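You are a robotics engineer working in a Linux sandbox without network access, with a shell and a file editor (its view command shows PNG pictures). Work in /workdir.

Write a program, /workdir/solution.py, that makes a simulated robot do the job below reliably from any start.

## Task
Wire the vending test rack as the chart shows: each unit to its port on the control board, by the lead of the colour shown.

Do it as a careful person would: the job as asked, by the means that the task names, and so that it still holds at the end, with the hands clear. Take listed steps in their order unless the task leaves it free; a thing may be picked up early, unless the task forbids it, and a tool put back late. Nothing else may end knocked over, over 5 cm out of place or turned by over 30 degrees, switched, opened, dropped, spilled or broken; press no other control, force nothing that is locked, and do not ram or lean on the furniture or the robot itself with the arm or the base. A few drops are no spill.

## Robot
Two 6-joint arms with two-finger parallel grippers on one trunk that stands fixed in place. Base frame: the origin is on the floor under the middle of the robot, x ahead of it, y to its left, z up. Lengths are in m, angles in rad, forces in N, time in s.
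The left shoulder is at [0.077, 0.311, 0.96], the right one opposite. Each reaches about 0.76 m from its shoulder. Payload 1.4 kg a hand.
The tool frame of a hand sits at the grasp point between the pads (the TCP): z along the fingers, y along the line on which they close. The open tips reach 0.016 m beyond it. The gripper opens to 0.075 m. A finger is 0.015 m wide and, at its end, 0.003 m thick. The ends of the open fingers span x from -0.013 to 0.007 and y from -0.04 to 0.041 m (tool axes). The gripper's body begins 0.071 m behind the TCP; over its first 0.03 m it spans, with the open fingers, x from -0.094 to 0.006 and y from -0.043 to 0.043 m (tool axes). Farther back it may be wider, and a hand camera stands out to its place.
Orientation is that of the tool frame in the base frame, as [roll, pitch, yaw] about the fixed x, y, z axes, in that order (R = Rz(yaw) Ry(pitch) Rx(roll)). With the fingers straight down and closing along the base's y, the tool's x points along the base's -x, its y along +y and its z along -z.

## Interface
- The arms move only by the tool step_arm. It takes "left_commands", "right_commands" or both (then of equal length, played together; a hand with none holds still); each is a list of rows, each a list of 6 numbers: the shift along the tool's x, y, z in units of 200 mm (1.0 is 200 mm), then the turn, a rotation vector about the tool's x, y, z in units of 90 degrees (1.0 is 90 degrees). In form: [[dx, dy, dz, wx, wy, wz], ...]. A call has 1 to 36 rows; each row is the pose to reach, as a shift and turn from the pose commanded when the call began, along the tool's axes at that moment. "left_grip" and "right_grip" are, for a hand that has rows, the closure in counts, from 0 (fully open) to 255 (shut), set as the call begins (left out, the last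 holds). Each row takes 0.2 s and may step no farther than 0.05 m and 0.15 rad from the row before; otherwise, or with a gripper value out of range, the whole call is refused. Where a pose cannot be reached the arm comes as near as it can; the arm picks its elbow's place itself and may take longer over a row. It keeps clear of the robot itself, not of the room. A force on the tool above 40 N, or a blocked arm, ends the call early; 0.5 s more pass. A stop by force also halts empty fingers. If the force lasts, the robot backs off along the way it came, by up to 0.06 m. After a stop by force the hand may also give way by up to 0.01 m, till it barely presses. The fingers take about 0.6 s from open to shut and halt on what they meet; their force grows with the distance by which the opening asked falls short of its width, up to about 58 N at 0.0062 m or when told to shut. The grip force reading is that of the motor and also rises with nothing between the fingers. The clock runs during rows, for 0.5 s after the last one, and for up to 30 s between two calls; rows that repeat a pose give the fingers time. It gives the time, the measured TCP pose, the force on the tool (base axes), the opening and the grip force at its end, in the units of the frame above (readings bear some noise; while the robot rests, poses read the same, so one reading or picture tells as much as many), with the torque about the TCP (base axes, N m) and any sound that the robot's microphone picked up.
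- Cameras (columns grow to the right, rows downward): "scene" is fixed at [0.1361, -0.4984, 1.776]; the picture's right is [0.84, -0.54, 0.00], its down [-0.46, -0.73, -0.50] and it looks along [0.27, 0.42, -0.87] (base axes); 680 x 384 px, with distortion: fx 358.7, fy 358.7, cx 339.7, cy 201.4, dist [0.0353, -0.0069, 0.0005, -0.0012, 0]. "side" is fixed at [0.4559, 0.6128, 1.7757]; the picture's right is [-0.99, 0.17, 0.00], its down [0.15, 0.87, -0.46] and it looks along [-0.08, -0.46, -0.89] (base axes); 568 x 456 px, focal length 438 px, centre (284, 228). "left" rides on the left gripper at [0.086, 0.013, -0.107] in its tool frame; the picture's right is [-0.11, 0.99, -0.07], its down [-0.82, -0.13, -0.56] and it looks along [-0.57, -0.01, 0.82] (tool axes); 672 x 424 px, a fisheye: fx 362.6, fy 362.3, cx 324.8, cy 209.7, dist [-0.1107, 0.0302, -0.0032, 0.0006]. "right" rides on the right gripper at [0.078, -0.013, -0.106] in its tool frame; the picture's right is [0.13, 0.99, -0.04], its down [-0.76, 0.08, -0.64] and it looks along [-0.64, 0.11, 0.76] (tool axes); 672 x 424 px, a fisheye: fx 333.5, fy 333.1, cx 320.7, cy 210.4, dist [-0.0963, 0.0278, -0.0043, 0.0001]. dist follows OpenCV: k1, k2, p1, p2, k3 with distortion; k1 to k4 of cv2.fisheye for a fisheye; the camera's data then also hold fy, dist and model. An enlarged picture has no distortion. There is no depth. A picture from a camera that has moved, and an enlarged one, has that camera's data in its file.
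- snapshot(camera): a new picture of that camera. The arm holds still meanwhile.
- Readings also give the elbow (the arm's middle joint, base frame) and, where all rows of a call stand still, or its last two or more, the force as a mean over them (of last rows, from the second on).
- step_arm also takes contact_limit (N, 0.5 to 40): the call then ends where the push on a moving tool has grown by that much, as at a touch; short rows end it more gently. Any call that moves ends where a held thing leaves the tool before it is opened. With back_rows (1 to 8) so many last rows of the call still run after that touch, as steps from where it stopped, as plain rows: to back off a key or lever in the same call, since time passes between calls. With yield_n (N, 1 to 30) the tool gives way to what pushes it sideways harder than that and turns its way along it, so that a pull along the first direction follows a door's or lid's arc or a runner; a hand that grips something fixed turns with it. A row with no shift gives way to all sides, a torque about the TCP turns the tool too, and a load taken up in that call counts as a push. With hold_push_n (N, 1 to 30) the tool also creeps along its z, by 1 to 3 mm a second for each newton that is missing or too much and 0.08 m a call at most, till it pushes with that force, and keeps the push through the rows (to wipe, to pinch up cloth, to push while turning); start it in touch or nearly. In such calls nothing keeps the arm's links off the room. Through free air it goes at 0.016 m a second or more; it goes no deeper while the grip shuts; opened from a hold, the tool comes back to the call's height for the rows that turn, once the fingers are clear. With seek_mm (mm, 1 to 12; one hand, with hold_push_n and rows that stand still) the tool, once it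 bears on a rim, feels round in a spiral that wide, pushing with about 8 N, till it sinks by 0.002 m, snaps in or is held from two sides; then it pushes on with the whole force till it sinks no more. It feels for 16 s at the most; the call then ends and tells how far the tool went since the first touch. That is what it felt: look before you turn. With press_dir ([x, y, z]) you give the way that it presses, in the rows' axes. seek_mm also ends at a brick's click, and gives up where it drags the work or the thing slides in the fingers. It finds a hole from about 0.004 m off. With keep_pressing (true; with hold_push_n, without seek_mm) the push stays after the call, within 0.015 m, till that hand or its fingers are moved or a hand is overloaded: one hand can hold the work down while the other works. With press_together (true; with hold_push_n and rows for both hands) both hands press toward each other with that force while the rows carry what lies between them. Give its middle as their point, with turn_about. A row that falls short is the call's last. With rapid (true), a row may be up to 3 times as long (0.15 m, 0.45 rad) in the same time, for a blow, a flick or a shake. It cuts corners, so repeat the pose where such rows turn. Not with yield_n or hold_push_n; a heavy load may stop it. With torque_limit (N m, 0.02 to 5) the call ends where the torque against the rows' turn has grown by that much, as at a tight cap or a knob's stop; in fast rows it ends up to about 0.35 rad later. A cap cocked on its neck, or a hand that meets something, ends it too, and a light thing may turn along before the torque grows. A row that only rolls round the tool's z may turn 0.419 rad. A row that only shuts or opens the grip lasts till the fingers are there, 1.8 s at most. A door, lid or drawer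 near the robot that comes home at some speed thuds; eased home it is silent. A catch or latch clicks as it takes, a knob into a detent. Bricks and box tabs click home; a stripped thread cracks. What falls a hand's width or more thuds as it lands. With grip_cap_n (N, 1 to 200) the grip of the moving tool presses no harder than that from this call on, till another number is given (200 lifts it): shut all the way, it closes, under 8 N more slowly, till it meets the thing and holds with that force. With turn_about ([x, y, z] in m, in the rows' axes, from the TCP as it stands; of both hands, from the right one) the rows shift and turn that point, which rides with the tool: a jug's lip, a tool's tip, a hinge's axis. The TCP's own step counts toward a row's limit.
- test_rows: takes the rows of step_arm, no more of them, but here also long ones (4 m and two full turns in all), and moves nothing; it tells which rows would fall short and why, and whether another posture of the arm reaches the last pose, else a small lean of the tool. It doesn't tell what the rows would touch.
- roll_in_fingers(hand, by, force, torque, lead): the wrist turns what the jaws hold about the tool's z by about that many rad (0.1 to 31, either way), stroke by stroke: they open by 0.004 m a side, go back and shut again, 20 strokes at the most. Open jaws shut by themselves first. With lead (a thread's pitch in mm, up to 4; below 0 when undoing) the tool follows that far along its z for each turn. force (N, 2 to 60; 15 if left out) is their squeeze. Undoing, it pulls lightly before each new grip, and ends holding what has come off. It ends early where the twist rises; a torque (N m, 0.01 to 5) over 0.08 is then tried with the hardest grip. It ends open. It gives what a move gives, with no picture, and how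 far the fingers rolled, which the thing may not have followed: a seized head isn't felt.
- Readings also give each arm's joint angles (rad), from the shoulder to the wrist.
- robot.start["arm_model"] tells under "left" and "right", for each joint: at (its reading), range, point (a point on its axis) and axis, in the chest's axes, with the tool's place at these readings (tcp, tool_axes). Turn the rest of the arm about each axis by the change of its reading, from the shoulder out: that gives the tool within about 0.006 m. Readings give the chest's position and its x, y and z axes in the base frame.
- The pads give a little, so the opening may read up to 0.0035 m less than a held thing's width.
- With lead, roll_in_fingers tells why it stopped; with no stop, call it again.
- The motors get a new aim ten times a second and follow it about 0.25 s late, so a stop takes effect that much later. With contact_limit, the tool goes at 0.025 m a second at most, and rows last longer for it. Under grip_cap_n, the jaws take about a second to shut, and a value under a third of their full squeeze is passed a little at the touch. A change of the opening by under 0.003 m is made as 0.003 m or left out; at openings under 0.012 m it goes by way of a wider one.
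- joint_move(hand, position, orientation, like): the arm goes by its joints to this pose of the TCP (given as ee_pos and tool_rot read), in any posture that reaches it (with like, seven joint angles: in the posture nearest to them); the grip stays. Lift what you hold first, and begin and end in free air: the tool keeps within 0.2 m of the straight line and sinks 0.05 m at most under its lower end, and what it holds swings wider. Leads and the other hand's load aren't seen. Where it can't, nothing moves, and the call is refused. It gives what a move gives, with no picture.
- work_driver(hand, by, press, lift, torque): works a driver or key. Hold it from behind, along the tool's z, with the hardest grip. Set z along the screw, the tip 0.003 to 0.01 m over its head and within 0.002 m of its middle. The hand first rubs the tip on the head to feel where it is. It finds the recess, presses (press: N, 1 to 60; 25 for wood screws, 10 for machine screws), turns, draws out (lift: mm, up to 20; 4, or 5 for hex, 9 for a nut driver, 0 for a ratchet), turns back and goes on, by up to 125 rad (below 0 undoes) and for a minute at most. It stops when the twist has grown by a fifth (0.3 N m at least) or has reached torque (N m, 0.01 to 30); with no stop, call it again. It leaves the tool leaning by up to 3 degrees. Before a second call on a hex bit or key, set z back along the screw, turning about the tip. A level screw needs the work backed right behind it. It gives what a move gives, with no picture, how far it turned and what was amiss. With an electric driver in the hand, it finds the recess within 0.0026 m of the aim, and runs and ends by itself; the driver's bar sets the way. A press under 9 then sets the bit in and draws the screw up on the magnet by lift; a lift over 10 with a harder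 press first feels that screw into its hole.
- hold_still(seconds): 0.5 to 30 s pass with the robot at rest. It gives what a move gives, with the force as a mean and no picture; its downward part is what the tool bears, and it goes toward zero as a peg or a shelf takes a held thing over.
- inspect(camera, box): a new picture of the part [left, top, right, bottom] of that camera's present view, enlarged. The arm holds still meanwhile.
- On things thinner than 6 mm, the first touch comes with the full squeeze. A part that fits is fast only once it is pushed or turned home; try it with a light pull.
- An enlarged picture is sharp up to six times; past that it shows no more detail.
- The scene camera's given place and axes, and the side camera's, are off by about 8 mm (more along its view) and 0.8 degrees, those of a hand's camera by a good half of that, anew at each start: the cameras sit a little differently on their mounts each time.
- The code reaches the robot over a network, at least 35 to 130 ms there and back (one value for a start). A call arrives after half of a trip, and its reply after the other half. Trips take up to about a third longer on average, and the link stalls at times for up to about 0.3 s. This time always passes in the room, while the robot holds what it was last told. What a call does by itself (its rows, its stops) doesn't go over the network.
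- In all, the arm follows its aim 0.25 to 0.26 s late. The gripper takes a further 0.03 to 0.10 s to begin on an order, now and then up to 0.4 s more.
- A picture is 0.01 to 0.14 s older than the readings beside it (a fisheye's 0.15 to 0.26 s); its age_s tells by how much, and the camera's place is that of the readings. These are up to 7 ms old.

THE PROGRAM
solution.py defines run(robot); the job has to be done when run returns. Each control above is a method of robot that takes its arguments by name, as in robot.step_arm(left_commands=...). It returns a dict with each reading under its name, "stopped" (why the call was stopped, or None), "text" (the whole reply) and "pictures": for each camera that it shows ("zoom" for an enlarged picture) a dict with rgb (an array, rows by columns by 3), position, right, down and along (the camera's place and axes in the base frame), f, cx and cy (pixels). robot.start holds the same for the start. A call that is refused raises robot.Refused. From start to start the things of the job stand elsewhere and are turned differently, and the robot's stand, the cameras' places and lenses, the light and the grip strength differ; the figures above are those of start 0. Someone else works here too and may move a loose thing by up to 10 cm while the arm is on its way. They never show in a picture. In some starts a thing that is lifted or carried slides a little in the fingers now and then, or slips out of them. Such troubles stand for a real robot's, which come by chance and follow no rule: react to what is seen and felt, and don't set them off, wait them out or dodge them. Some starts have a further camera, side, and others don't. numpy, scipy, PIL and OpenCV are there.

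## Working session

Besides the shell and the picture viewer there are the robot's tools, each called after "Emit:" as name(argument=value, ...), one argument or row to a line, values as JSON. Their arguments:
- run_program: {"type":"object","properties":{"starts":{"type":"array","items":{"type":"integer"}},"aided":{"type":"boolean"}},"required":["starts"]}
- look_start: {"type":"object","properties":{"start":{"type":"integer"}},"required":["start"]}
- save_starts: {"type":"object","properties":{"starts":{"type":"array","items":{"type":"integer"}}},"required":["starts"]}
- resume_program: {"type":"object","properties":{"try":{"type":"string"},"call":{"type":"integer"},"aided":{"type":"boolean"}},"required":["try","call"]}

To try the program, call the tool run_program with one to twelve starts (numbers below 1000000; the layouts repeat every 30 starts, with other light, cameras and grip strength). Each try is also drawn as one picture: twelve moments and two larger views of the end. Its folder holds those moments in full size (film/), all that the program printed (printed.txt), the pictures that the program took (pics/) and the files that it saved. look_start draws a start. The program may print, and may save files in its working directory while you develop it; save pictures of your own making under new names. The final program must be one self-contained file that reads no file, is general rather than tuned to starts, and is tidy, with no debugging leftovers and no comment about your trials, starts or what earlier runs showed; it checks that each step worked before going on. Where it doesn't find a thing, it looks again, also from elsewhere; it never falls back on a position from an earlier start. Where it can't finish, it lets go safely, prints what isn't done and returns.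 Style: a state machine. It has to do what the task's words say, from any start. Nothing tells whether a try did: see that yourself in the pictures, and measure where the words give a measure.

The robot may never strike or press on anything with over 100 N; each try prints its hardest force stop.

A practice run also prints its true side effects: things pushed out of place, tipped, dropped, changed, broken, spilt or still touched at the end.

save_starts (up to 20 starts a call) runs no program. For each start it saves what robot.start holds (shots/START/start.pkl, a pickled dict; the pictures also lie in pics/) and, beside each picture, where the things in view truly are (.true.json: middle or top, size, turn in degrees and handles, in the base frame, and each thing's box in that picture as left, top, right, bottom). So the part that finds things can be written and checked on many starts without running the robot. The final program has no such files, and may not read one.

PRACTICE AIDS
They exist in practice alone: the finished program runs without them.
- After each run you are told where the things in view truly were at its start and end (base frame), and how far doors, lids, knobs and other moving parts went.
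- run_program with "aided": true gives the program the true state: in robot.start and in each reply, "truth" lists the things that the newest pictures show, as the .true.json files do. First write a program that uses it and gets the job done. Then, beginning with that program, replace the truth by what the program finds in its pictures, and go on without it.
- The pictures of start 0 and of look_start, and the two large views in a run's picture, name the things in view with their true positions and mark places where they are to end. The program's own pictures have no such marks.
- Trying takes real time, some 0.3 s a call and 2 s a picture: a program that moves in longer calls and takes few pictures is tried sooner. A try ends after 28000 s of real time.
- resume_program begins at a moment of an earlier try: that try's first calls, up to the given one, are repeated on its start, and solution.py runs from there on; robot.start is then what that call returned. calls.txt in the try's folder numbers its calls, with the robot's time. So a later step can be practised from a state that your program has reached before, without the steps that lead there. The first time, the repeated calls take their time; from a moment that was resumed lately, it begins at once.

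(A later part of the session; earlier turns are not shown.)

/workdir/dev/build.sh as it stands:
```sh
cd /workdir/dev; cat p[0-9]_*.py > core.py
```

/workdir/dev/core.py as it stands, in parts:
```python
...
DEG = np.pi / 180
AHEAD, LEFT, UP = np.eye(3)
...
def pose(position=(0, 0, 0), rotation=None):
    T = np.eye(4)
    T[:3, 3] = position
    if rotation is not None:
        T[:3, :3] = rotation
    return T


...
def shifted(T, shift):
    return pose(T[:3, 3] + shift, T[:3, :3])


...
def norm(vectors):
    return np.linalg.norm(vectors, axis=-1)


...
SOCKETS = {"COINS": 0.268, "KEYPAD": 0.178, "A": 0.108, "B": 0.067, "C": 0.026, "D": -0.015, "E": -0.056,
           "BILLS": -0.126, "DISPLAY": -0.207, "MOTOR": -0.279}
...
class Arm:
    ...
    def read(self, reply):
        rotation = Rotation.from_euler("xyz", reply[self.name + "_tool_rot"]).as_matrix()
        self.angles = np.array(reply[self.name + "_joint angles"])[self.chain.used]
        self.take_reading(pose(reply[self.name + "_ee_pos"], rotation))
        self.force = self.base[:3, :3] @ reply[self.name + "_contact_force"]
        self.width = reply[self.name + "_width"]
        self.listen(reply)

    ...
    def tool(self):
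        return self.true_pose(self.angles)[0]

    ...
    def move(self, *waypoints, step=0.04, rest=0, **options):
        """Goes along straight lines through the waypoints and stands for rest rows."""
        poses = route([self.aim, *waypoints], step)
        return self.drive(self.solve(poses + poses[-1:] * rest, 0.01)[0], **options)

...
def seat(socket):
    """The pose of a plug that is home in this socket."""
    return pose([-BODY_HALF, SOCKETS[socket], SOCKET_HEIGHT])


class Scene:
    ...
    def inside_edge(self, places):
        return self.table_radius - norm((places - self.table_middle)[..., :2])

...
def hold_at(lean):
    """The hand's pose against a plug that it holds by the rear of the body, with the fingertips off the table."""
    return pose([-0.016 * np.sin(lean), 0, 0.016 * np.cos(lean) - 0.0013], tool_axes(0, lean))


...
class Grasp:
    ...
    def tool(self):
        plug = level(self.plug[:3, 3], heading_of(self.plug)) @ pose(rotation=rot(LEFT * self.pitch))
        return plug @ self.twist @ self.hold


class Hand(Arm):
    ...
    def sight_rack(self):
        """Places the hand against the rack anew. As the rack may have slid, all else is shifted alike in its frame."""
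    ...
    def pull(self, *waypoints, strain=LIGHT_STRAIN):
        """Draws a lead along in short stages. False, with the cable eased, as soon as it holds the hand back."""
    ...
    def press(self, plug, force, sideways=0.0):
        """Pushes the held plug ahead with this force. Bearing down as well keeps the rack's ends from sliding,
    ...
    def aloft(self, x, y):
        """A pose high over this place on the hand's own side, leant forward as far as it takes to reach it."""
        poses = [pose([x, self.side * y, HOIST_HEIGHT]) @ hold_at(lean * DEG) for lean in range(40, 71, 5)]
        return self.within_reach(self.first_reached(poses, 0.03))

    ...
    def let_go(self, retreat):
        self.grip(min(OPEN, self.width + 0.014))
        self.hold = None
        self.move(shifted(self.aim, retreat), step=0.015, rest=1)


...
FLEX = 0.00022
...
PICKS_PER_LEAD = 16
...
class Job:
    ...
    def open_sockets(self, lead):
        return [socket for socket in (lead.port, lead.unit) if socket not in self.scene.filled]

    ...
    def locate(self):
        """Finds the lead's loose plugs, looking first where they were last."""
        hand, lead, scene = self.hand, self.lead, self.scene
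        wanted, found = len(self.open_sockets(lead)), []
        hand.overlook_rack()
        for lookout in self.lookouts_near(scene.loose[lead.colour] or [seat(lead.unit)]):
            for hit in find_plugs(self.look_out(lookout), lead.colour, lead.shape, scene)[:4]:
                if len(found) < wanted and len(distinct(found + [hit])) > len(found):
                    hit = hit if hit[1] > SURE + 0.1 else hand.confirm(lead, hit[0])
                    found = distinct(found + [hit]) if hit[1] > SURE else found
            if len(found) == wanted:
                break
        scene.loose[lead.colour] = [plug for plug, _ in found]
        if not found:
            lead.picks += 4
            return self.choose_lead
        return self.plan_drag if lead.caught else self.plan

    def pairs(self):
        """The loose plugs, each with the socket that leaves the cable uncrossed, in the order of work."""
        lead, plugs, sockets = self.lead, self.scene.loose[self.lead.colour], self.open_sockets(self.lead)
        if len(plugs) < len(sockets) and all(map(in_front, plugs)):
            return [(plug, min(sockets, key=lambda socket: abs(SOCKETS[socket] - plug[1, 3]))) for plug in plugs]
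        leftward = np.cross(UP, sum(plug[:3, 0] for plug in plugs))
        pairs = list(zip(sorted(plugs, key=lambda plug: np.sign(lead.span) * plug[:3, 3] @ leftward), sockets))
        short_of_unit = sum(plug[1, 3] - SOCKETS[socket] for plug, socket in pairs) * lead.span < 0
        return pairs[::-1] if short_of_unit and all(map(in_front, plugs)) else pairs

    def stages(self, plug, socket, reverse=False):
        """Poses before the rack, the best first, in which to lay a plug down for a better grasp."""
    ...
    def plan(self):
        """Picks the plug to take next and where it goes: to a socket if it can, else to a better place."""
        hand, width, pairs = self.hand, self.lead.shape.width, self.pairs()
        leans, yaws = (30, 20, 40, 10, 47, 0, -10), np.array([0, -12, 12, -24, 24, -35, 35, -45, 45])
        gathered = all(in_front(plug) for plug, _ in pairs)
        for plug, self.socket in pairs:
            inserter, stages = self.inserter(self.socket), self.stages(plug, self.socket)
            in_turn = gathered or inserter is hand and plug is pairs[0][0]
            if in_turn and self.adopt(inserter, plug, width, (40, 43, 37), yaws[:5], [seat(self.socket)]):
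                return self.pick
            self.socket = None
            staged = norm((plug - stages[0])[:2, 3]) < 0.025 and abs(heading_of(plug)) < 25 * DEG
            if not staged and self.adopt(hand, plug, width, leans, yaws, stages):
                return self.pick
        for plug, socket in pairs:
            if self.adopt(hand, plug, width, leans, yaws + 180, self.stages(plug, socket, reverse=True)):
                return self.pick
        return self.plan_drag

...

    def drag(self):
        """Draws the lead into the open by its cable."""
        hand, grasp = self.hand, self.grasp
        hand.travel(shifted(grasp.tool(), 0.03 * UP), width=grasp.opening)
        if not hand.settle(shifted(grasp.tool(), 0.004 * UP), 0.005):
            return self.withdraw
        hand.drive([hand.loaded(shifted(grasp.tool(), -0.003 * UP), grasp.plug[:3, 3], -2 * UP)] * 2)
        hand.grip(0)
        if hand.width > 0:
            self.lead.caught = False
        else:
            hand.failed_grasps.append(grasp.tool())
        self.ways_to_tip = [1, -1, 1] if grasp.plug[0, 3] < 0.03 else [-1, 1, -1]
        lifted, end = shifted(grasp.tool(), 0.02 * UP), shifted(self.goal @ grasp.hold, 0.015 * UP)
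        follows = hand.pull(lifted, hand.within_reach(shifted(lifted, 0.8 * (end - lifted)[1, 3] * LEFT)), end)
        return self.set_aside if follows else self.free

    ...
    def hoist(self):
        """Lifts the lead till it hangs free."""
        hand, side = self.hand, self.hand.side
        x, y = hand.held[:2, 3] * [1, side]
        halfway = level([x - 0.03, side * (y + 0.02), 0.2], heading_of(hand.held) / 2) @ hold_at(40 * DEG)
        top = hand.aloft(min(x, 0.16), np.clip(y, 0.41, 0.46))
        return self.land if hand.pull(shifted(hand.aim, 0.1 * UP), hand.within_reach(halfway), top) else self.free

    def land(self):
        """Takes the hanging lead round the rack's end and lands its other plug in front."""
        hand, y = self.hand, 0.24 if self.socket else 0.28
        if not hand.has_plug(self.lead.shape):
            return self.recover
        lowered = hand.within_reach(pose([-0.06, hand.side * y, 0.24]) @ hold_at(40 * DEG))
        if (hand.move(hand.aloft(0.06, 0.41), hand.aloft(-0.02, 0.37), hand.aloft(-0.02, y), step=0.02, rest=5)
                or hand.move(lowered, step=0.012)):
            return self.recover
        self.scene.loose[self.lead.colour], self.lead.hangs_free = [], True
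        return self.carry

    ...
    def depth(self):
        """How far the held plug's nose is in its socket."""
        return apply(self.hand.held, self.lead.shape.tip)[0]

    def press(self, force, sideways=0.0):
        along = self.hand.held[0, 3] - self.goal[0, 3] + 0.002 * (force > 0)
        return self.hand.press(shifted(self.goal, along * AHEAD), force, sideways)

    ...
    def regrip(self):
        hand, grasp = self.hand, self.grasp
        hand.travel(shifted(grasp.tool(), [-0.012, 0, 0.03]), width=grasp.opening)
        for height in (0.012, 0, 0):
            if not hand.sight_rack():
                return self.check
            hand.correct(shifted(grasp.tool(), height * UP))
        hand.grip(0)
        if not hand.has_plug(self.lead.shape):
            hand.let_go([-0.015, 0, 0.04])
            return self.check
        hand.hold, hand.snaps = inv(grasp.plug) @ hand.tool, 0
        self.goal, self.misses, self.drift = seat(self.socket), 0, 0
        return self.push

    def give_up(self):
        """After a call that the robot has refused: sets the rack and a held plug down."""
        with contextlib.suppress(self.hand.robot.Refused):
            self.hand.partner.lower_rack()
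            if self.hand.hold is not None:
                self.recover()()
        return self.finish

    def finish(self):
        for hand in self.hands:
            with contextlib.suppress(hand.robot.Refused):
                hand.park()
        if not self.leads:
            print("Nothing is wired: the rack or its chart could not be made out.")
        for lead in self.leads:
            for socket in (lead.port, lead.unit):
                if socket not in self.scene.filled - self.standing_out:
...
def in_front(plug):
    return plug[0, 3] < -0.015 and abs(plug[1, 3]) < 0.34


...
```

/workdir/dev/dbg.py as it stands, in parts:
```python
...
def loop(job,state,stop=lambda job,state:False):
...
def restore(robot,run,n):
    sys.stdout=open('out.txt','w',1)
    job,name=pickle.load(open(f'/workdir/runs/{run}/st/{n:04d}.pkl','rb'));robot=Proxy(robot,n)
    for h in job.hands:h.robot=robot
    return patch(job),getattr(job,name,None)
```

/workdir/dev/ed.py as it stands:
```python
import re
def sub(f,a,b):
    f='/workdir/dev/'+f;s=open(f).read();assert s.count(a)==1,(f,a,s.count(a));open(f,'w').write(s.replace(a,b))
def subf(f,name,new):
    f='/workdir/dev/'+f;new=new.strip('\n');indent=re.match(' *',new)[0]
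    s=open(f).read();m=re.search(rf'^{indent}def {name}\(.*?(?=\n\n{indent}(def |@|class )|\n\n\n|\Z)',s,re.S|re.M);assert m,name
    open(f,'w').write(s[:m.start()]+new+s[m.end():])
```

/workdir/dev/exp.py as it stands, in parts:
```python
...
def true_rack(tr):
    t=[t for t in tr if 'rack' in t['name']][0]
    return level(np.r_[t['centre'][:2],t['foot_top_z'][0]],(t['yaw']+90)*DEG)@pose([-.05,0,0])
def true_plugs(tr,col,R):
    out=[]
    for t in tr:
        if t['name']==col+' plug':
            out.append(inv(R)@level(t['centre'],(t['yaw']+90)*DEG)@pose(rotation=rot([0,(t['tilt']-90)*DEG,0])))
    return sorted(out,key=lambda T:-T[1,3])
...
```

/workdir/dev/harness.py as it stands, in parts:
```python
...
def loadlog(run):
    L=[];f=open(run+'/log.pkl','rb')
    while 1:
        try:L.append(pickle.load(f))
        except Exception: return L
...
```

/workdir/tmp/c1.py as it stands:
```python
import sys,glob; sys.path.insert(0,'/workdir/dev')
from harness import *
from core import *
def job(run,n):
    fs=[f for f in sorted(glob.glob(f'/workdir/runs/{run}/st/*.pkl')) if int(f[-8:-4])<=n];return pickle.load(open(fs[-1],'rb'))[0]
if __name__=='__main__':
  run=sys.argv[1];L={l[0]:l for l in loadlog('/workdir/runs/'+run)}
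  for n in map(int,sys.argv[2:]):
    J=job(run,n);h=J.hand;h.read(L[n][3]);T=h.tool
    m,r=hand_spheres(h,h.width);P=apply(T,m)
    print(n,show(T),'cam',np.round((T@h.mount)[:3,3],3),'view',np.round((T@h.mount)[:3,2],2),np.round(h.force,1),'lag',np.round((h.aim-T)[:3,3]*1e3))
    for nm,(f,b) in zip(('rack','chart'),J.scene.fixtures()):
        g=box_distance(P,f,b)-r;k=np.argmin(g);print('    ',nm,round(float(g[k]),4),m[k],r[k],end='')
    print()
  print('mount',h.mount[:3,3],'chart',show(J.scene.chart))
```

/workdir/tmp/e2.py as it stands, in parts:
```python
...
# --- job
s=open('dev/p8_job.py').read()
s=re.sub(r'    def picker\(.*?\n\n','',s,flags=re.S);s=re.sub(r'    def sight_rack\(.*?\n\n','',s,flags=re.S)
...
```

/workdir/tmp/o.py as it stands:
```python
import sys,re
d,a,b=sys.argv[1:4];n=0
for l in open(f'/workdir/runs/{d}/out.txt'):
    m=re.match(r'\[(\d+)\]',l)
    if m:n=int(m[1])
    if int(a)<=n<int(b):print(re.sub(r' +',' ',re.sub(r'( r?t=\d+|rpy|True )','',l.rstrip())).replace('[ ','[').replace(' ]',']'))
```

View /workdir/tmp/m.png

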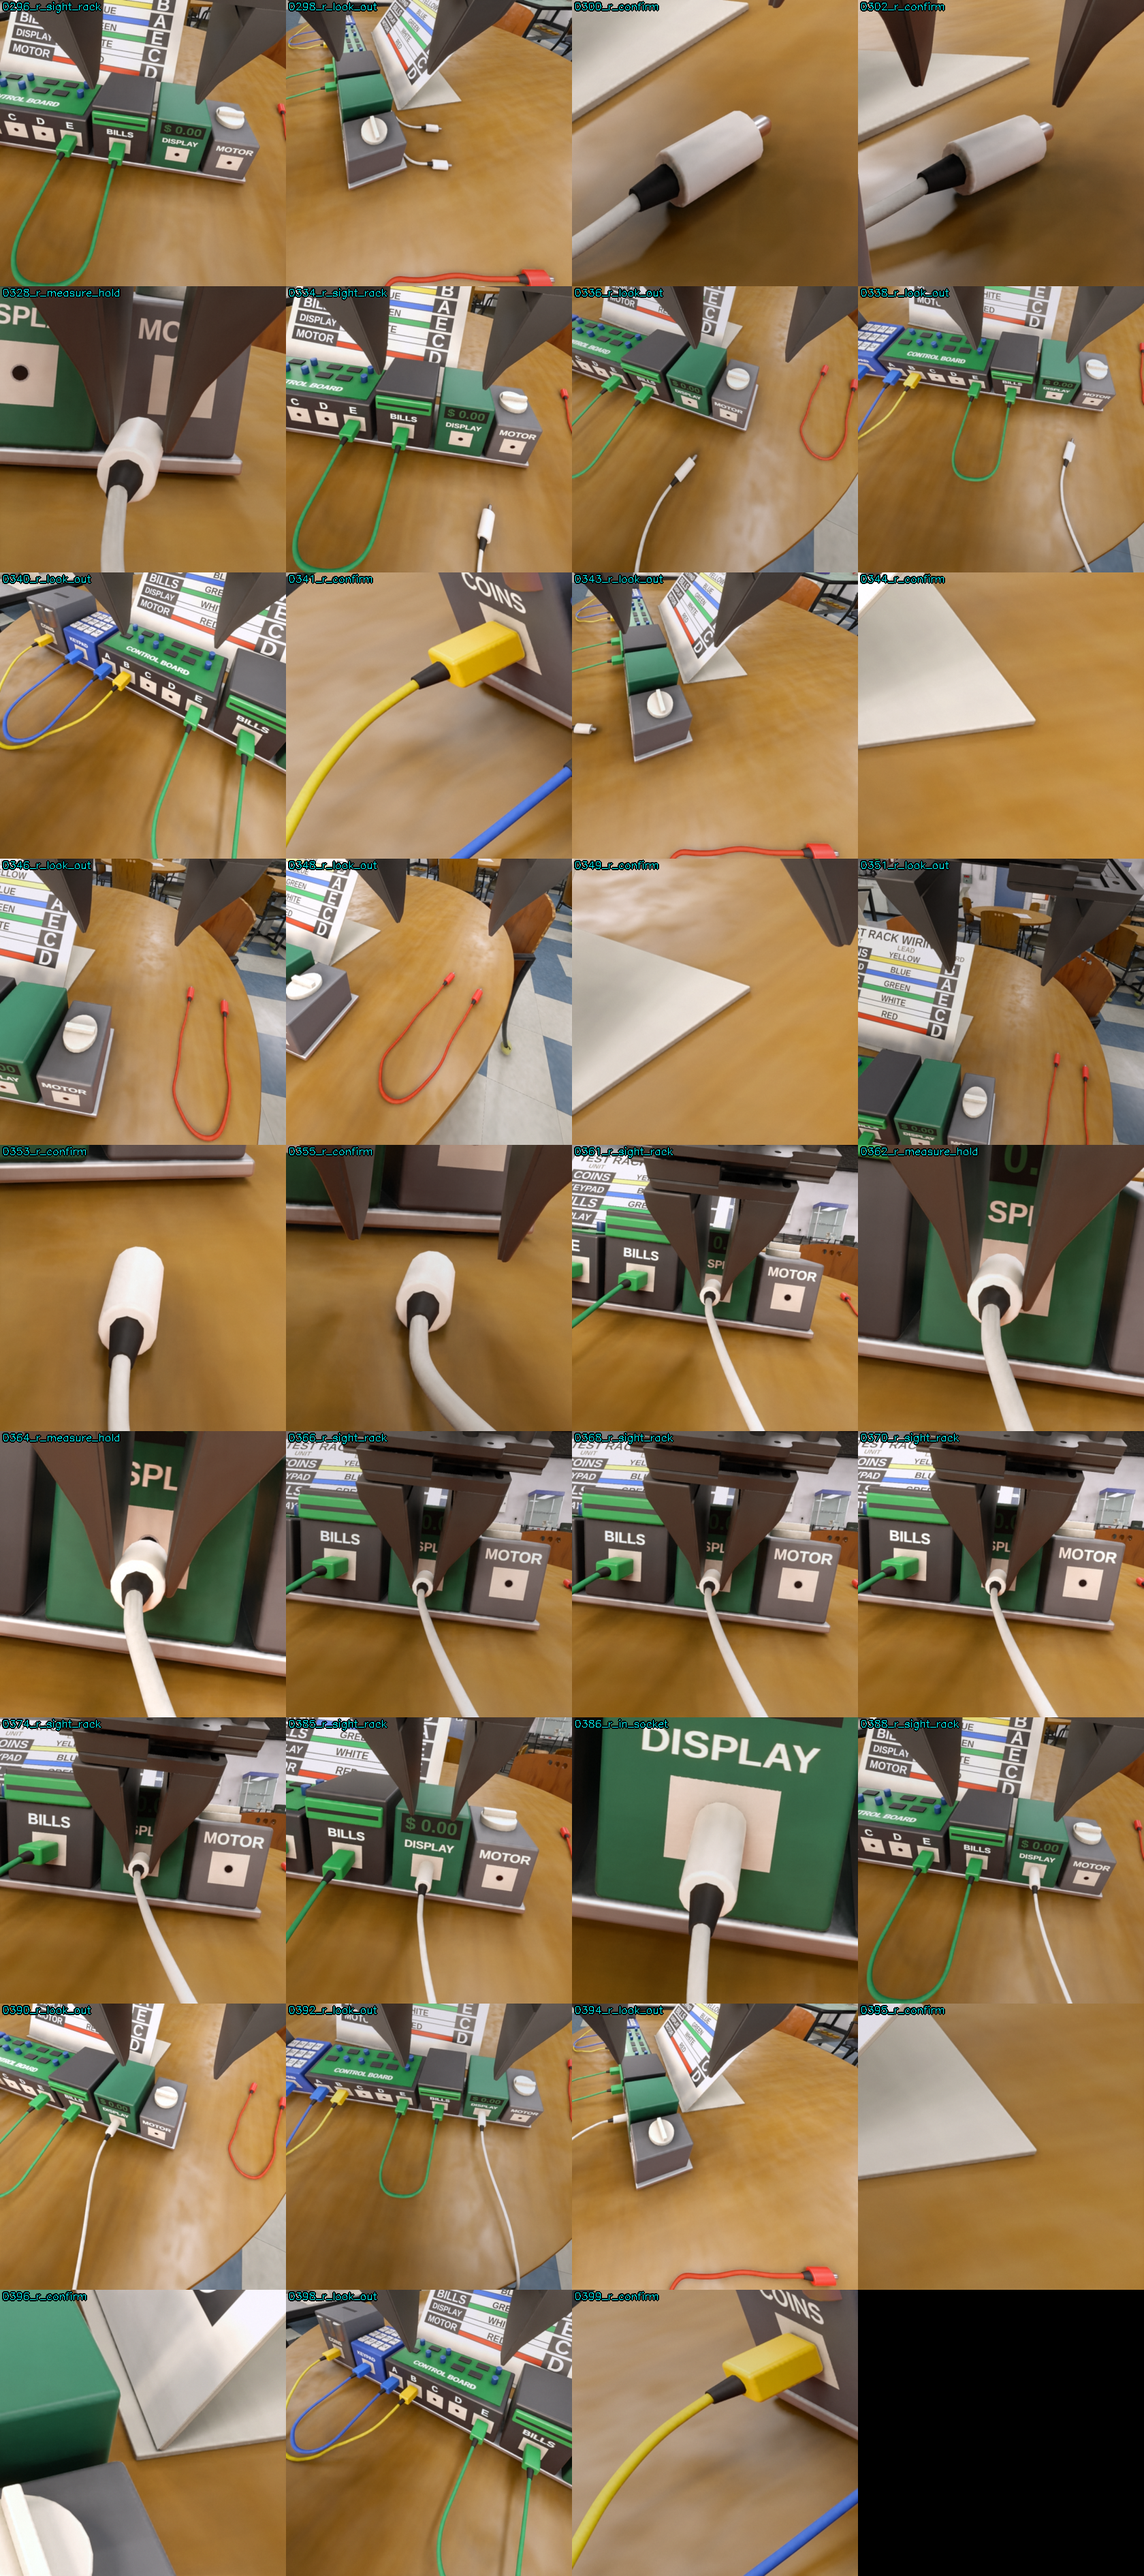

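```bash
cd /workdir && cat tmp/tp.py; python3 tmp/tp.py 056_start325 304 333 white; python3 - <<'E'
import sys,glob,re;sys.path.insert(0,'/workdir/dev');sys.path.insert(0,'/workdir/tmp')
from c1 import *
from exp import true_rack,true_plugs
# where does the dangling plug hang / land / end, in all recent runs
for d in sorted(glob.glob('/workdir/runs/05[56]_*')+glob.glob('/workdir/runs/048_*')):
    L={l[0]:l for l in loadlog(d)};lines=[re.match(r'\[(\d+)\] t=\d+ rt=\d+ (\w+) (\w+) (\w+)',l) for l in open(d+'/out.txt')];lines=[m.groups() for m in lines if m]
    rack=None;R={}
    for n in sorted(L):
        for u in L[n][3].get('truth') or []:
            if 'rack' in u['name']:rack=u
        R[n]=rack
    for k,(n,s,c,so) in enumerate(lines):
        if s!='LAND' or lines[k+1][1]!='CARRY':continue
        n=int(n);J=job(d.split('/')[-1],n);end=next(int(l[0]) for l in lines[k:] if l[1]=='CHOOSE_LEAD');o=[]
        for m in (n+1,n+2,n+3,end):
            P=true_plugs(L[m][3].get('truth') or [],c,true_rack([R[m]]))
            if len(P)<2:o.append('?');continue
            J.hand.read(L[m][3]) if 'left_ee_pos' in L[m][3] else None
            T=max(P,key=lambda T:norm((T-J.hand.tool)[:3,3]))
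            o.append(f"{T[0,3]*1e3:4.0f} {T[1,3]*1e3*J.hand.side:4.0f} {T[2,3]*1e3:4.0f} e{J.scene.inside_edge(T[:3,3])*1e3:3.0f}")
        print(d[-3:],c[0],so[0],' | '.join(o))
E
```

```text
import sys; sys.path.insert(0,'/workdir/tmp')
from c1 import *
from exp import true_rack,true_plugs
run,a,b,col=sys.argv[1],int(sys.argv[2]),int(sys.argv[3]),sys.argv[4];R=None
for n,name,k,o,dt in loadlog('/workdir/runs/'+run):
    tr=o.get('truth') or []
    if any('rack' in t['name'] for t in tr):R=true_rack(tr)
    if a<=n<=b and tr and name!='step_arm':print(n,[show(p) for p in true_plugs(tr,col,R)],np.round(R[:3,3],3))
328 ['[-242.3 -185.9 -257. ] rpy[  0. -66. -44.]', '[ -96.3 -243.5   45. ] rpy[  0.   1. -17.]'] [0.478 0.008 0.733]
300 y B  -79  287  128 e 70 | -114  263   18 e 51 | -100  253    7 e 68 | -100  253    7 e 68
300 w C  -92  251   99 e 65 | -134  255    7 e 27 | -146  230    7 e 27 | -146  221    9 e 31
300 r D  -93  260   62 e 61 | -120  248   11 e 42 |  -99  247    7 e 62 |  -99  246    7 e 62
301 y N  -55  342  119 e 81 |  -93  326   21 e 60 |  -88  317    7 e 69 |  -88  317    7 e 69
301 w C -117  249   86 e 50 | -103  238   13 e 68 |  -94  221    7 e 84 |  -95  217    7 e 85
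301 r N  -92  269   65 e 61 | -114  271   12 e 42 |  -85  276    8 e 63 |  -85  276    7 e 63
302 y B  -75  284  113 e 83 | -107  260   17 e 69 |  -96  247    7 e 85 |  -96  247    7 e 85
302 w C -112  243   88 e 82 |  -89  237   11 e105 |  -78  222    7 e122 |  -78  219    7 e123
302 r D -100  244   65 e 92 | -132  236    9 e 67 | -124  197    7 e 90 | -125  195    7 e 90
303 y B  -77  286  123 e 76 | -114  258   18 e 59 | -100  248    7 e 76 | -100  248    7 e 76
303 w C ? | ? | ? |  -93  188    7 e121
303 r D -107  255   62 e 79 | -124  248   12 e 66 | -103  249    7 e 85 | -103  249    7 e 85
304 y B  -81  275  124 e 89 | -120  246   13 e 71 | -111  229   13 e 87 | -111  229   13 e 87
304 w C  -97  261   91 e 93 |  -97  239   13 e103 |  -87  221    7 e120 |  -86  220    7 e121
304 r D  -96  261   60 e 94 | -111  250   12 e 86 |  -95  243    7 e103 |  -95  243    7 e103
305 w C  -95  266   88 e 98 | -120  237   13 e 90 | -104  228    7 e108 | -104  226    7 e109
305 r D -115  239   61 e 94 | -139  239   12 e 72 |  -99  262    7 e 96 |  -99  261    7 e 97
306 y N  -76  321  120 e 62 | -114  298   18 e 42 | -107  300    7 e 47 | -107  300    7 e 47
306 r D -103  269   57 e 82 | -116  261   10 e 76 | -104  257    7 e 89 | -104  256    7 e 89
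307 y B  -77  284  120 e 83 | -114  258   17 e 64 | -101  247    7 e 81 | -101  247    7 e 81
307 w C  -83  251   87 e 85 | -113  254   13 e 57 | -103  235    7 e 75 | -104  231    7 e 77
307 r D -118  229   64 e 65 | -139  235   12 e 43 |  -97  259    7 e 70 |  -97  258    7 e 70
308 y N  -94  247   98 e 72 |  -97  243   12 e 71 |  -37  212    7 e139 |  -38  212    7 e139
308 w N  -50  252   82 e118 | -119  252    8 e 57 |  -58  266    7 e103 |  -57  265    7 e104
308 r D  -69  291   57 e 81 |  -90  280   10 e 69 |  -82  269    7 e 81 |  -82  268    7 e 82
309 y B  -56  254  108 e138 |  -87  223   12 e128 |  -75  214    9 e143 |  -75  213    9 e144
309 w N -102  276   90 e 96 | -107  299   13 e 80 | -107  288    7 e 86 | -107  287    7 e 87
309 r D -129  217   63 e100 | -145  229   13 e 81 | -101  266    7 e102 | -100  264    7 e104
310 y B  -65  269  119 e 85 | -107  255   16 e 56 |  -95  247    7 e 70 |  -95  247    7 e 70
310 w N  -54  253   76 e112 | -108  247    9 e 67 |  -48  241    7 e123 |  -48  240    7 e123
310 r N  -83  284   54 e 73 | -102  291   11 e 54 | -105  281    7 e 57 | -105  282    7 e 56
311 y B  -81  280  138 e100 | -120  252   13 e 80 | -119  233   14 e 88 | -121  233   14 e 87
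311 w N  -96  271   95 e 75 | -123  286   12 e 44 |  -96  303    7 e 56 |  -96  303    7 e 56
311 r D  -97  262   58 e 80 | -125  250   10 e 62 |  -96  251    7 e 87 |  -95  250    7 e 88
312 y B  -76  287  122 e 75 | -112  260   16 e 59 | -100  251    7 e 74 | -100  251    7 e 74
312 w N  -73  319  105 e 67 |  -75  320   13 e 65 |  -82  292    7 e 75 |  -84  293    7 e 72
312 r D -105  251   65 e 75 | -115  245   11 e 68 |  -97  239    7 e 87 |  -97  239    7 e 87
313 y B  -77  286  126 e 77 | -112  259   18 e 62 |  -99  249    7 e 77 |  -99  249    7 e 77
313 w C  -95  238   85 e100 |  -86  234   13 e109 |  -74  212    7 e130 |  -76  201    7 e133
313 r D  -81  261   60 e101 | -108  255   10 e 81 |  -90  250    7 e 99 |  -89  249    7 e101
314 y B  -70  264  123 e115 | -106  232   18 e 97 |  -94  219    7 e113 |  -94  219    7 e113
314 w C -120  243   91 e 55 | -105  243   12 e 68 |  -95  226    7 e 84 |  -96  219    7 e 87
314 r D  -99  250   62 e 70 | -112  245   11 e 62 |  -89  237    7 e 86 |  -88  237    7 e 87
315 y N  -64  307  117 e 84 | -102  280   16 e 70 |  -98  274    7 e 77 |  -98  274    7 e 77
315 w C  -87  254   91 e114 | -118  249   14 e 90 |  -99  236    7 e113 |  -99  234    7 e114
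315 r D -119  251   66 e 87 | -136  253   12 e 71 | -112  261    7 e 89 | -111  260    7 e 90
316 y B  -83  284  119 e 73 | -118  257   17 e 57 | -105  246    7 e 73 | -104  245    7 e 74
316 w C -118  248   87 e 59 | -101  239   12 e 78 |  -92  223    7 e 93 |  -93  221    7 e 94
316 r D -112  232   64 e 73 | -130  236   11 e 55 |  -97  247    7 e 80 |  -97  246    7 e 80
317 y B  -80  285  119 e 81 | -113  258   17 e 68 | -100  248    7 e 85 | -100  248    7 e 85
317 w C -120  256   93 e 87 | -100  245   12 e110 |  -89  227    7 e128 |  -89  225    7 e129
317 r D -119  239   63 e 96 | -135  242   12 e 80 | -103  254    7 e103 | -103  253    7 e104
318 y N  -74  313  118 e 69 | -114  286   14 e 49 |  -61  256    7 e111 |  -61  256    7 e111
318 w C -112  235   87 e 74 |  -93  248   12 e 84 |  -85  227    7 e101 |  -84  226    7 e103
318 r D  -95  260   55 e 77 | -122  252   11 e 57 |  -99  250    7 e 78 |  -98  250    7 e 79
319 y B  -73  287  115 e103 | -109  262   18 e 86 |  -97  248    7 e103 |  -97  248    7 e103
319 w N  -93  276   79 e 90 | -137  282   13 e 49 |  -84  302    7 e 82 |  -84  302    7 e 82
319 r D -118  245   57 e 83 | -120  268   11 e 71 | -105  264    7 e 85 | -104  262    7 e 87
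320 y B  -72  296  137 e105 | -107  277   22 e 86 |  -95  259    7 e105 |  -94  259    7 e106
320 w C -120  270   96 e 65 |  -94  256   13 e 95 |  -81  235    7 e117 |  -80  232    7 e119
320 r D -108  257   60 e 83 | -125  257   12 e 68 | -102  256    7 e 88 | -102  256    7 e 88
321 y B  -83  283  117 e 84 | -118  256   17 e 67 | -106  245    7 e 83 | -105  243    7 e 84
321 w N  -62  253   90 e113 | -136  308   12 e 22 |  -54  280    7 e106 |  -55  281    7 e104
321 r D  -91  260   56 e 85 | -104  268   11 e 70 |  -91  261    7 e 84 |  -91  260    7 e 85
322 y N  -85  328  134 e 51 |  -97  321   10 e 46 |  -64  280    7 e 97 |  -64  279    7 e 97
322 w N  -55  298   81 e 97 | -105  326   15 e 40 |  -81  320    7 e 63 |  -81  319    7 e 63
322 r N  -76  290   62 e 84 | -103  286   11 e 63 | -104  277    7 e 67 | -104  277    7 e 67
323 y N  -46  315  115 e105 |  -92  318   20 e 65 |  -87  306    7 e 76 |  -87  306    7 e 76
323 w N  -89  294   98 e 54 | -100  303    7 e 39 |  -75  261    7 e 84 |  -75  261    7 e 84
323 r N  -84  281   65 e 66 | -112  279   11 e 43 |  -92  285    7 e 57 |  -92  286    7 e 56
324 y B  -77  276  112 e 90 | -113  247   16 e 75 | -101  236    7 e 91 | -101  235    7 e 92
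324 w C -117  258   93 e 88 |  -96  242   12 e113 |  -87  223    7 e130 |  -87  221    7 e131
324 r D -110  249   57 e 98 | -114  261   10 e 88 |  -97  258    7 e105 |  -97  257    7 e106
325 y B  -87  283  117 e 65 | -120  258   15 e 51 | -106  249    7 e 67 | -106  249    7 e 67
325 w N  -99  248   88 e 90 | -119  275    7 e 60 | -247  204 -262 e-31 | -205  286 -261 e-22
325 r D -102  229   63 e 96 | -109  251   12 e 79 | -127  296   12 e 43 | -133  298   12 e 37
326 y N  -76  283  116 e101 | -112  250   17 e 86 |  -87  246    7 e110 |  -80  245    7 e117
326 w C -126  259   96 e 58 |  -92  256   13 e 89 |  -80  237    7 e109 |  -80  234    7 e111
326 r D -131  243   65 e 62 | -144  250   13 e 46 |  -94  268    7 e 81 |  -93  267    7 e 82
327 y B  -76  282  113 e100 | -112  257   17 e 84 |  -98  245    7 e101 |  -98  245    7 e101
327 w C  -93  249   91 e118 | -119  245   13 e 96 | -106  232    8 e114 | -105  229    8 e116
327 r D  -88  271   65 e110 | -108  263   11 e 97 |  -96  258    8 e111 |  -95  258    8 e112
328 y N  -77  315  128 e 61 | -117  286   19 e 44 | -111  288    7 e 48 | -111  288    7 e 48
328 w C  -87  264   84 e 86 | -100  242   12 e 85 |  -88  228    7 e102 |  -87  225    7 e104
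328 r D -101  240   60 e 85 | -113  232   12 e 78 | -111  200    7 e 92 | -112  199    7 e 92
329 y N  -72  328   91 e 65 | -110  308   16 e 47 |  -93  301    8 e 65 |  -73  298    7 e 83
329 w N  -83  304  100 e 82 | -100  330   18 e 53 |  -62  330    8 e 84 |  -63  331    8 e 82
329 r D  -97  261   61 e 94 | -118  254   11 e 78 | -101  250    8 e 95 | -101  249    8 e 96
330 y B  -78  287  117 e 73 | -111  260   17 e 58 |  -98  250    7 e 73 |  -98  250    7 e 73
330 w N  -84  246   93 e 76 | -122  257   13 e 37 |  -55  259    7 e 94 |  -55  259    7 e 94
330 r D  -98  260   58 e 59 | -110  248   11 e 54 |  -94  239    7 e 73 |  -94  239    7 e 73
331 y N  -51  344  119 e 85 |  -89  326   21 e 65 |  -84  318    7 e 73 |  -84  318    7 e 73
331 w C -114  245   85 e 56 | -104  233   13 e 71 |  -96  218    7 e 85 |  -96  214    7 e 87
331 r N  -98  264   63 e 61 | -119  267   12 e 42 |  -81  273    7 e 71 |  -80  273    7 e 72
332 y B  -73  287  121 e 84 | -110  261   18 e 68 |  -97  249    7 e 85 |  -97  249    7 e 85
332 w C  -25  257   93 e158 | -160  231   13 e 50 | -129  253    8 e 70 | -127  244    8 e 75
332 r D -116  254   62 e 81 | -133  251   12 e 67 | -107  259    8 e 87 | -107  258    8 e 87
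333 y B  -76  286  122 e 73 | -112  258   17 e 57 |  -98  248    7 e 74 |  -98  248    7 e 74
333 w C -101  231   79 e 98 |  -91  226   13 e109 |  -82  213    7 e123 |  -85  202    7 e125
333 r D -101  250   62 e 91 | -119  250   12 e 75 | -100  245    7 e 94 | -100  244    7 e 95
334 y N  -76  312  130 e 68 | -118  285   13 e 49 |  -53  251    7 e122 |  -53  251    7 e122
334 w C  -96  250   87 e 96 | -108  252   13 e 85 |  -96  234    7 e103 |  -96  230    7 e105
334 r D  -88  267   58 e 95 | -109  258   11 e 81 |  -94  251    7 e 98 |  -94  251    7 e 98
335 y N  -40  314  124 e113 |  -91  313   21 e 74 |  -87  306    7 e 81 |  -87  306    7 e 81
335 w C  -88  260   87 e109 | -118  250   13 e 88 | -105  237    7 e105 | -106  232    7 e107
335 r D -102  252   60 e100 | -123  245   11 e 85 |  -97  248    7 e107 |  -96  248    7 e108
```

```bash
cd /workdir && cp dev/core.py dev/core_056.py && python3 - <<'E'
import sys;sys.path.insert(0,'dev')
from ed import *
f='p8_job.py'
sub(f,'''        if not found:
            lead.picks += 4
            return self.choose_lead
        return self.plan_drag if lead.caught else self.plan
''','''        lead.hangs_free &= len(found) == wanted
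        if found:
            return self.plan_drag if lead.caught else self.plan
        lead.picks += 3
        return self.plan_unplugging if wanted == 1 and lead.picks < PICKS_PER_LEAD - 2 else self.choose_lead
''')
sub(f,'''        if len(plugs) < len(sockets) and all(map(in_front, plugs)):
            return [(plug, min(sockets, key=lambda socket: abs(SOCKETS[socket] - plug[1, 3]))) for plug in plugs]
''','')
sub(f,'''        gathered = all(in_front(plug) for plug, _ in pairs)
''','''        gathered, all_seen = all(in_front(plug) for plug, _ in pairs), len(pairs) == len(self.open_sockets(self.lead))
''')
sub(f,'in_turn = gathered or inserter is hand and plug is pairs[0][0]','in_turn = all_seen if gathered else inserter is hand and plug is pairs[0][0]')
sub(f,'staged = norm((plug - stages[0])','staged = all_seen and norm((plug - stages[0])')
sub(f,'''    def drag(self):
''','''    def plan_unplugging(self):
        """A plug that is nowhere on the table hangs over its edge. The lead has to be lifted by its other plug."""
        lead = self.lead
        self.socket = lead.port if lead.port in self.scene.filled else lead.unit
        self.grasp = Grasp(seat(self.socket), np.eye(4), hold_at(40 * DEG), lead.shape.width + 0.013)
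        return self.regrip

    def drag(self):
''')
sub(f,'top = hand.aloft(min(x, 0.16), np.clip(y, 0.41, 0.46))','top = hand.aloft(np.clip(x, 0, 0.16), np.clip(y, 0.41, 0.46))')
sub(f,'pose([-0.06, hand.side * y, 0.24])','pose([-0.04, hand.side * y, 0.24])')
sub(f,'''        self.goal, self.misses, self.drift = seat(self.socket), 0, 0
        return self.push
''','''        self.goal, self.misses, self.drift = seat(self.socket), 0, 0
        return self.unplug if self.socket in self.scene.filled else self.push

    def unplug(self):
        hand, nose = self.hand, self.lead.shape.nose
        for force in range(4, 27, 2):
            if self.press(-force) or self.depth() < nose - 0.005 - FLEX * force:
                break
        self.press(-3)
        if not hand.sight_rack() or self.depth() > 0.004:
            self.press(0)
            hand.let_go([-0.015, 0, 0.04])
            return self.check
        self.scene.filled.discard(self.socket)
        self.latched.discard(self.socket)
        self.goal = self.grasp.plug = self.stages(self.goal, self.lead.port)[0]
        self.socket, self.ways_to_tip = None, []
        return self.hoist if hand.pull(shifted(self.grasp.tool(), (hand.tool - self.grasp.tool())[:3, 3] * [0, 1, 1])) else self.recover
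''')
sub(f,'''        self.scene.filled.discard(self.socket)
        self.latched.discard(self.socket)
        self.goal = self.grasp.plug = self.stages(self.goal, self.lead.port)[0]
        self.socket, self.ways_to_tip = None, []
        return self.hoist if hand.pull(shifted(self.grasp.tool(), (hand.tool - self.grasp.tool())[:3, 3] * [0, 1, 1])) else self.recover
''','''        hand.move(shifted(self.grasp.tool(), -0.05 * AHEAD), step=0.02)
        self.scene.filled.discard(self.socket)
        self.latched.discard(self.socket)
        self.goal = self.grasp.plug = self.stages(self.goal, self.lead.port)[0]
        self.socket, self.ways_to_tip = None, []
        return self.hoist
''')
E
sh dev/build.sh; awk 'length>120' dev/core.py; cat > solution.py <<'E'
import sys,time
sys.path.insert(0,'/workdir/dev')
import dbg,core
def run(robot):
    job,state=dbg.restore(robot,'056_start325',386)
    dbg.loop(job,state,lambda job,state:job.lead.colour!='white')
E
```

```text
(no output)
```

Emit:
resume_program(
  try="056_start325",
  call=386,
  aided=true,
)

```text
start 325: the program ran to its end; ended at 611 s after 146 calls; force stops 0; side effects: none; picture: runs/057_start325/film.png
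truly, at the start (base frame, m): yellow lead middle [0.44, 0.402, 0.735]; yellow plug middle [0.544, 0.431, 0.74], turned -93.0 degrees; yellow plug middle [0.54, 0.361, 0.74], turned -93.0 degrees; blue lead middle [0.338, 0.12, 0.735]; blue plug middle [0.418, 0.159, 0.74], turned -88.0 degrees; blue plug middle [0.421, 0.089, 0.74], turned -88.0 degrees; green lead middle [0.335, -0.043, 0.735]; green plug middle [0.42, -0.016, 0.74], turned -96.0 degrees; green plug middle [0.413, -0.085, 0.74], turned -96.0 degrees; white lead middle [0.592, -0.217, 0.758]; white plug middle [0.667, -0.25, 0.74], turned -109.0 degrees; white plug middle [0.643, -0.315, 0.739], turned -110.0 degrees; red lead middle [0.568, -0.452, 0.735]; red plug middle [0.688, -0.454, 0.74], turned -108.0 degrees; red plug middle [0.666, -0.521, 0.74], turned -108.0 degrees; vending test rack middle [0.528, 0.009, 0.795], turned -89.0 degrees
truly, at the end (base frame, m): yellow lead middle [0.376, 0.173, 0.755]; yellow plug middle [0.461, 0.274, 0.777], turned -87.0 degrees; yellow plug middle [0.465, 0.074, 0.777], turned -90.0 degrees; blue lead middle [0.383, 0.148, 0.767]; blue plug middle [0.462, 0.185, 0.777], turned -89.0 degrees; blue plug middle [0.464, 0.115, 0.777], turned -89.0 degrees; green lead middle [0.392, -0.09, 0.755]; green plug middle [0.467, -0.049, 0.777], turned -89.0 degrees; green plug middle [0.469, -0.119, 0.777], turned -89.0 degrees; white lead middle [0.405, -0.105, 0.764]; white plug middle [0.464, 0.033, 0.778], turned 91.0 degrees; white plug middle [0.468, -0.2, 0.778], turned 92.0 degrees; red lead middle [0.568, -0.452, 0.735]; red plug middle [0.688, -0.454, 0.74], turned -108.0 degrees; red plug middle [0.666, -0.521, 0.74], turned -108.0 degrees;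 vending test rack middle [0.528, 0.009, 0.795], turned -89.0 degrees
```

```bash
cd /workdir && python3 tmp/sum.py 057; python3 tmp/o.py 057_start325 386 930 | grep -vE "confirm|settle" | cut -c1-160 | head -70
```

```text
057_start325 [532] t=610 rt=252 CHOOSE_LEAD white DISPLAY 
    white@386: l<plan_unplugging>G<unplug>HcL lPW lPcaeuR(C,16) lPcaeuR(DI,14)
    END ['A', 'B', 'BILLS', 'C', 'COINS', 'DISPLAY', 'E', 'KEYPAD'] 8
[386] CHOOSE_LEAD white DISPLAY ([-12.6 -207.9 45.] [0. -1. -180.], [-195.5 -257.8 -196.] [0. -70. -111.])
[386] LOCATE white DISPLAY
 sight_rack W [471.4 11.6 730.2] [0. 0.1 1.7]
[405] PLAN_UNPLUGGING white DISPLAY
[405] REGRIP white DISPLAY
 sight_rack W [469.9 11.3 730.3] [0. 0.1 1.6]
 sight_rack W [471.4 9.4 730.4] [0. 0.1 1.4]
 sight_rack W [470.8 9.4 730.5] [0. 0.1 1.5]
[413] UNPLUG white DISPLAY
 press None F -4 read [5.1 0.5 0.2] enc [-14.3 -205. 44.4] [0. 0.2 0.3] w 0.0129
 press None F -6 read [5.5 0.7 -0.4] enc [-14.9 -204.7 44.4] [0.2 0.2 0.4] w 0.0127
 press None F -8 read [10.1 0.6 0.3] enc [-16.3 -204.4 43.5] [0.3 0.2 0.5] w 0.0127
 press None F -10 read [10.2 0.7 0.1] enc [-17.7 -204.1 43.1] [0.4 0.3 0.4] w 0.0127
 !! right None pop [-93.1 -218.2 25.6] [-177.1 25.9 -177.2] [-4.5 -1.7 2.6]
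 press None F -12 read [-4.5 -1.7 2.6] enc [-88.6 -219. 12.9] [-2.7 14.4 1.] w 0.0127
 press None F -3 read [-1. -1.7 1.9] enc [-109.3 -209.9 33.4] [-1. 4.7 0.8] w 0.0127
 sight_rack [-109.4 -212.7 31.8] [-1. 4.7 0.6]
[421] HOIST white None
 pull [-13. -409. 457.]
[439] LAND white None
[441] CARRY white None
 measure_hold w 0.0127 [-8.1 -0.7 11.6] [179.1 39.9 179.7]
[444] LAY_DOWN white None
[447] CHOOSE_LEAD white None ([-83.3 -247.7 10.] [0. -16. -179.], [-111.5 -257.2 10.] [0. -17. 141.])
[447] LOCATE white None
 sight_rack W [471.3 11.7 730.2] [0. 0.1 1.7]
[451] PLAN white None ([-83.3 -247.7 10.] [0. -16. -179.], [-111.5 -257.2 10.] [0. -17. 141.])
 plan_grasp (twist [0. 0. 12.] hold [-10.3 0. 11.] [180. 40. 180.] open 0.036 plug [-83.2 -248.2 11.7] [2. 16.6 17.6], [-13. 26. 45.] [0. 0. 0.])
[451] PICK white C
[453] WITHDRAW white C
[455] CHOOSE_LEAD white C ([-83.3 -247.7 10.] [0. -16. -179.], [-111.5 -257.2 10.] [0. -17. 141.])
[455] LOCATE white C
 sight_rack W [471.4 11.5 729.8] [0. 0.1 1.7]
[459] PLAN white C ([-83.3 -247.7 10.] [0. -16. -179.], [-111.5 -257.2 10.] [0. -17. 141.])
 plan_grasp (twist -1.] [13. 0. 24.] hold [-10.3 0. 11.] [180. 40. 180.] open 0.036 plug [-81. -248. 12.5] [-1.2 2.1 14.5], [-13. 26. 45.] [0. 0. 0.])
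[459] PICK white C
[467] CARRY white C
 sight_rack [-48.4 26.6 63.5] [0. 0.1 0.1]
 measure_hold w 0.0129 [-10.9 -0.4 11.4] [-179.5 36.8 -179.8]
[471] ALIGN white C
 measure_hold w 0.0129 [-11.5 -0.4 12.] [-179.1 35.6 -179.2]
 sight_rack [-30.8 27.8 45.7] [-0. -0. 0.3]
 sight_rack [-25.9 26. 46.1] [-0.1 -0. -0.1]
[476] ENTER white C ([-27.6 24.4 45.] [0. -1. -180.], [-150.1 -2.5 7.] [0. 0. -141.])
 press None F 3 read [-3.9 -1. -0.3] enc [-18.6 25.8 46.3] [-0.2 -0.3 -0.2] w 0.0129
 press None F 6 read [-4.7 -0.1 -1.3] enc [-16. 24.9 46.3] [-0.4 -0.4 -0.3] w 0.0129
 sight_rack [-18.2 26. 45.6] [-0.5 -0.5 0.1]
[480] PUSH white C
 press None F 10 read [-11.8 -1.5 -0.] enc [-15.8 25.1 45.6] [-0.3 -0.6 -0.1] w 0.0129
 press None F 12 read [-14.1 -1.8 1.] enc [-14.4 24.6 45.5] [-0.6 -0.5 0.] w 0.0129
 press None F 14 read [-15.4 -1.6 1.8] enc [-13.5 24.4 45.8] [-0.7 -0.5 -0.] w 0.0129
 !! right None snap [-20.6 24.5 58.1] [-179. 36.3 -179.5] [-17.3 -4.9 0.7]
 press None F 16 snap read [-17.3 -4.9 0.7] enc [-9. 24.8 46.2] [-0.1 -0.7 -0.4] w 0.0129
 press None F 3 snap read [-5.9 -2.2 -0.5] enc [-13. 26.5 44.8] [-0.6 0.7 0.2] w 0.0129
 press None F -2 snap read [-3.6 -4.6 -1.1] enc [-16.2 29.3 44.] [0.4 0.3 0.5] w 0.0129
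 press None F 0 snap read [0.8 0.5 -1.] enc [-15.5 28.9 44.6] [0.4 0.1 0.2] w 0.0129
[489] CHECK white C ([-13.6 25.1 45.] [0. -1. 179.], [-150.1 -2.5 7.] [0. 0. -141.])
 sight_rack W [472.2 9.7 729.2] [0. 0.1 1.3]
 in_socket [-11.7 26.1 45.] [-0.2 0.4 0.]
[492] CHOOSE_LEAD white C ([-13.6 25.1 45.] [0. -1. 179.], [-150.1 -2.5 7.] [0. 0. -141.])
[492] LOCATE white C
 sight_rack W [471.8 10.8 730.3] [0. 0.1 1.6]
[498] PLAN white C ([-13.6 25.1 45.] [0. -1. 179.], [-150.1 -2.5 7.] [0. 0. -141.])
 plan_grasp (twist [0. 0. 0.] hold [-10.3 0. 11.] [180. 40. 180.] open 0.036 plug [-148.7 -2.7 10.4] [3.6 3.7 39.8], [-13. -207. 45.] [0. 0. 0.])
[498] PICK white DISPLAY
[506] CARRY white DISPLAY
 sight_rack [-49.6 -202.9 59.6] [-0. 0.1 0.8]
 measure_hold w 0.0127 [-10.1 -0.5 11.3] [-179.6 40.6 -179.6]
[510] ALIGN white DISPLAY
 measure_hold w 0.0127 [-9.3 -0.4 11.] [-179.5 40.9 -179.5]
```

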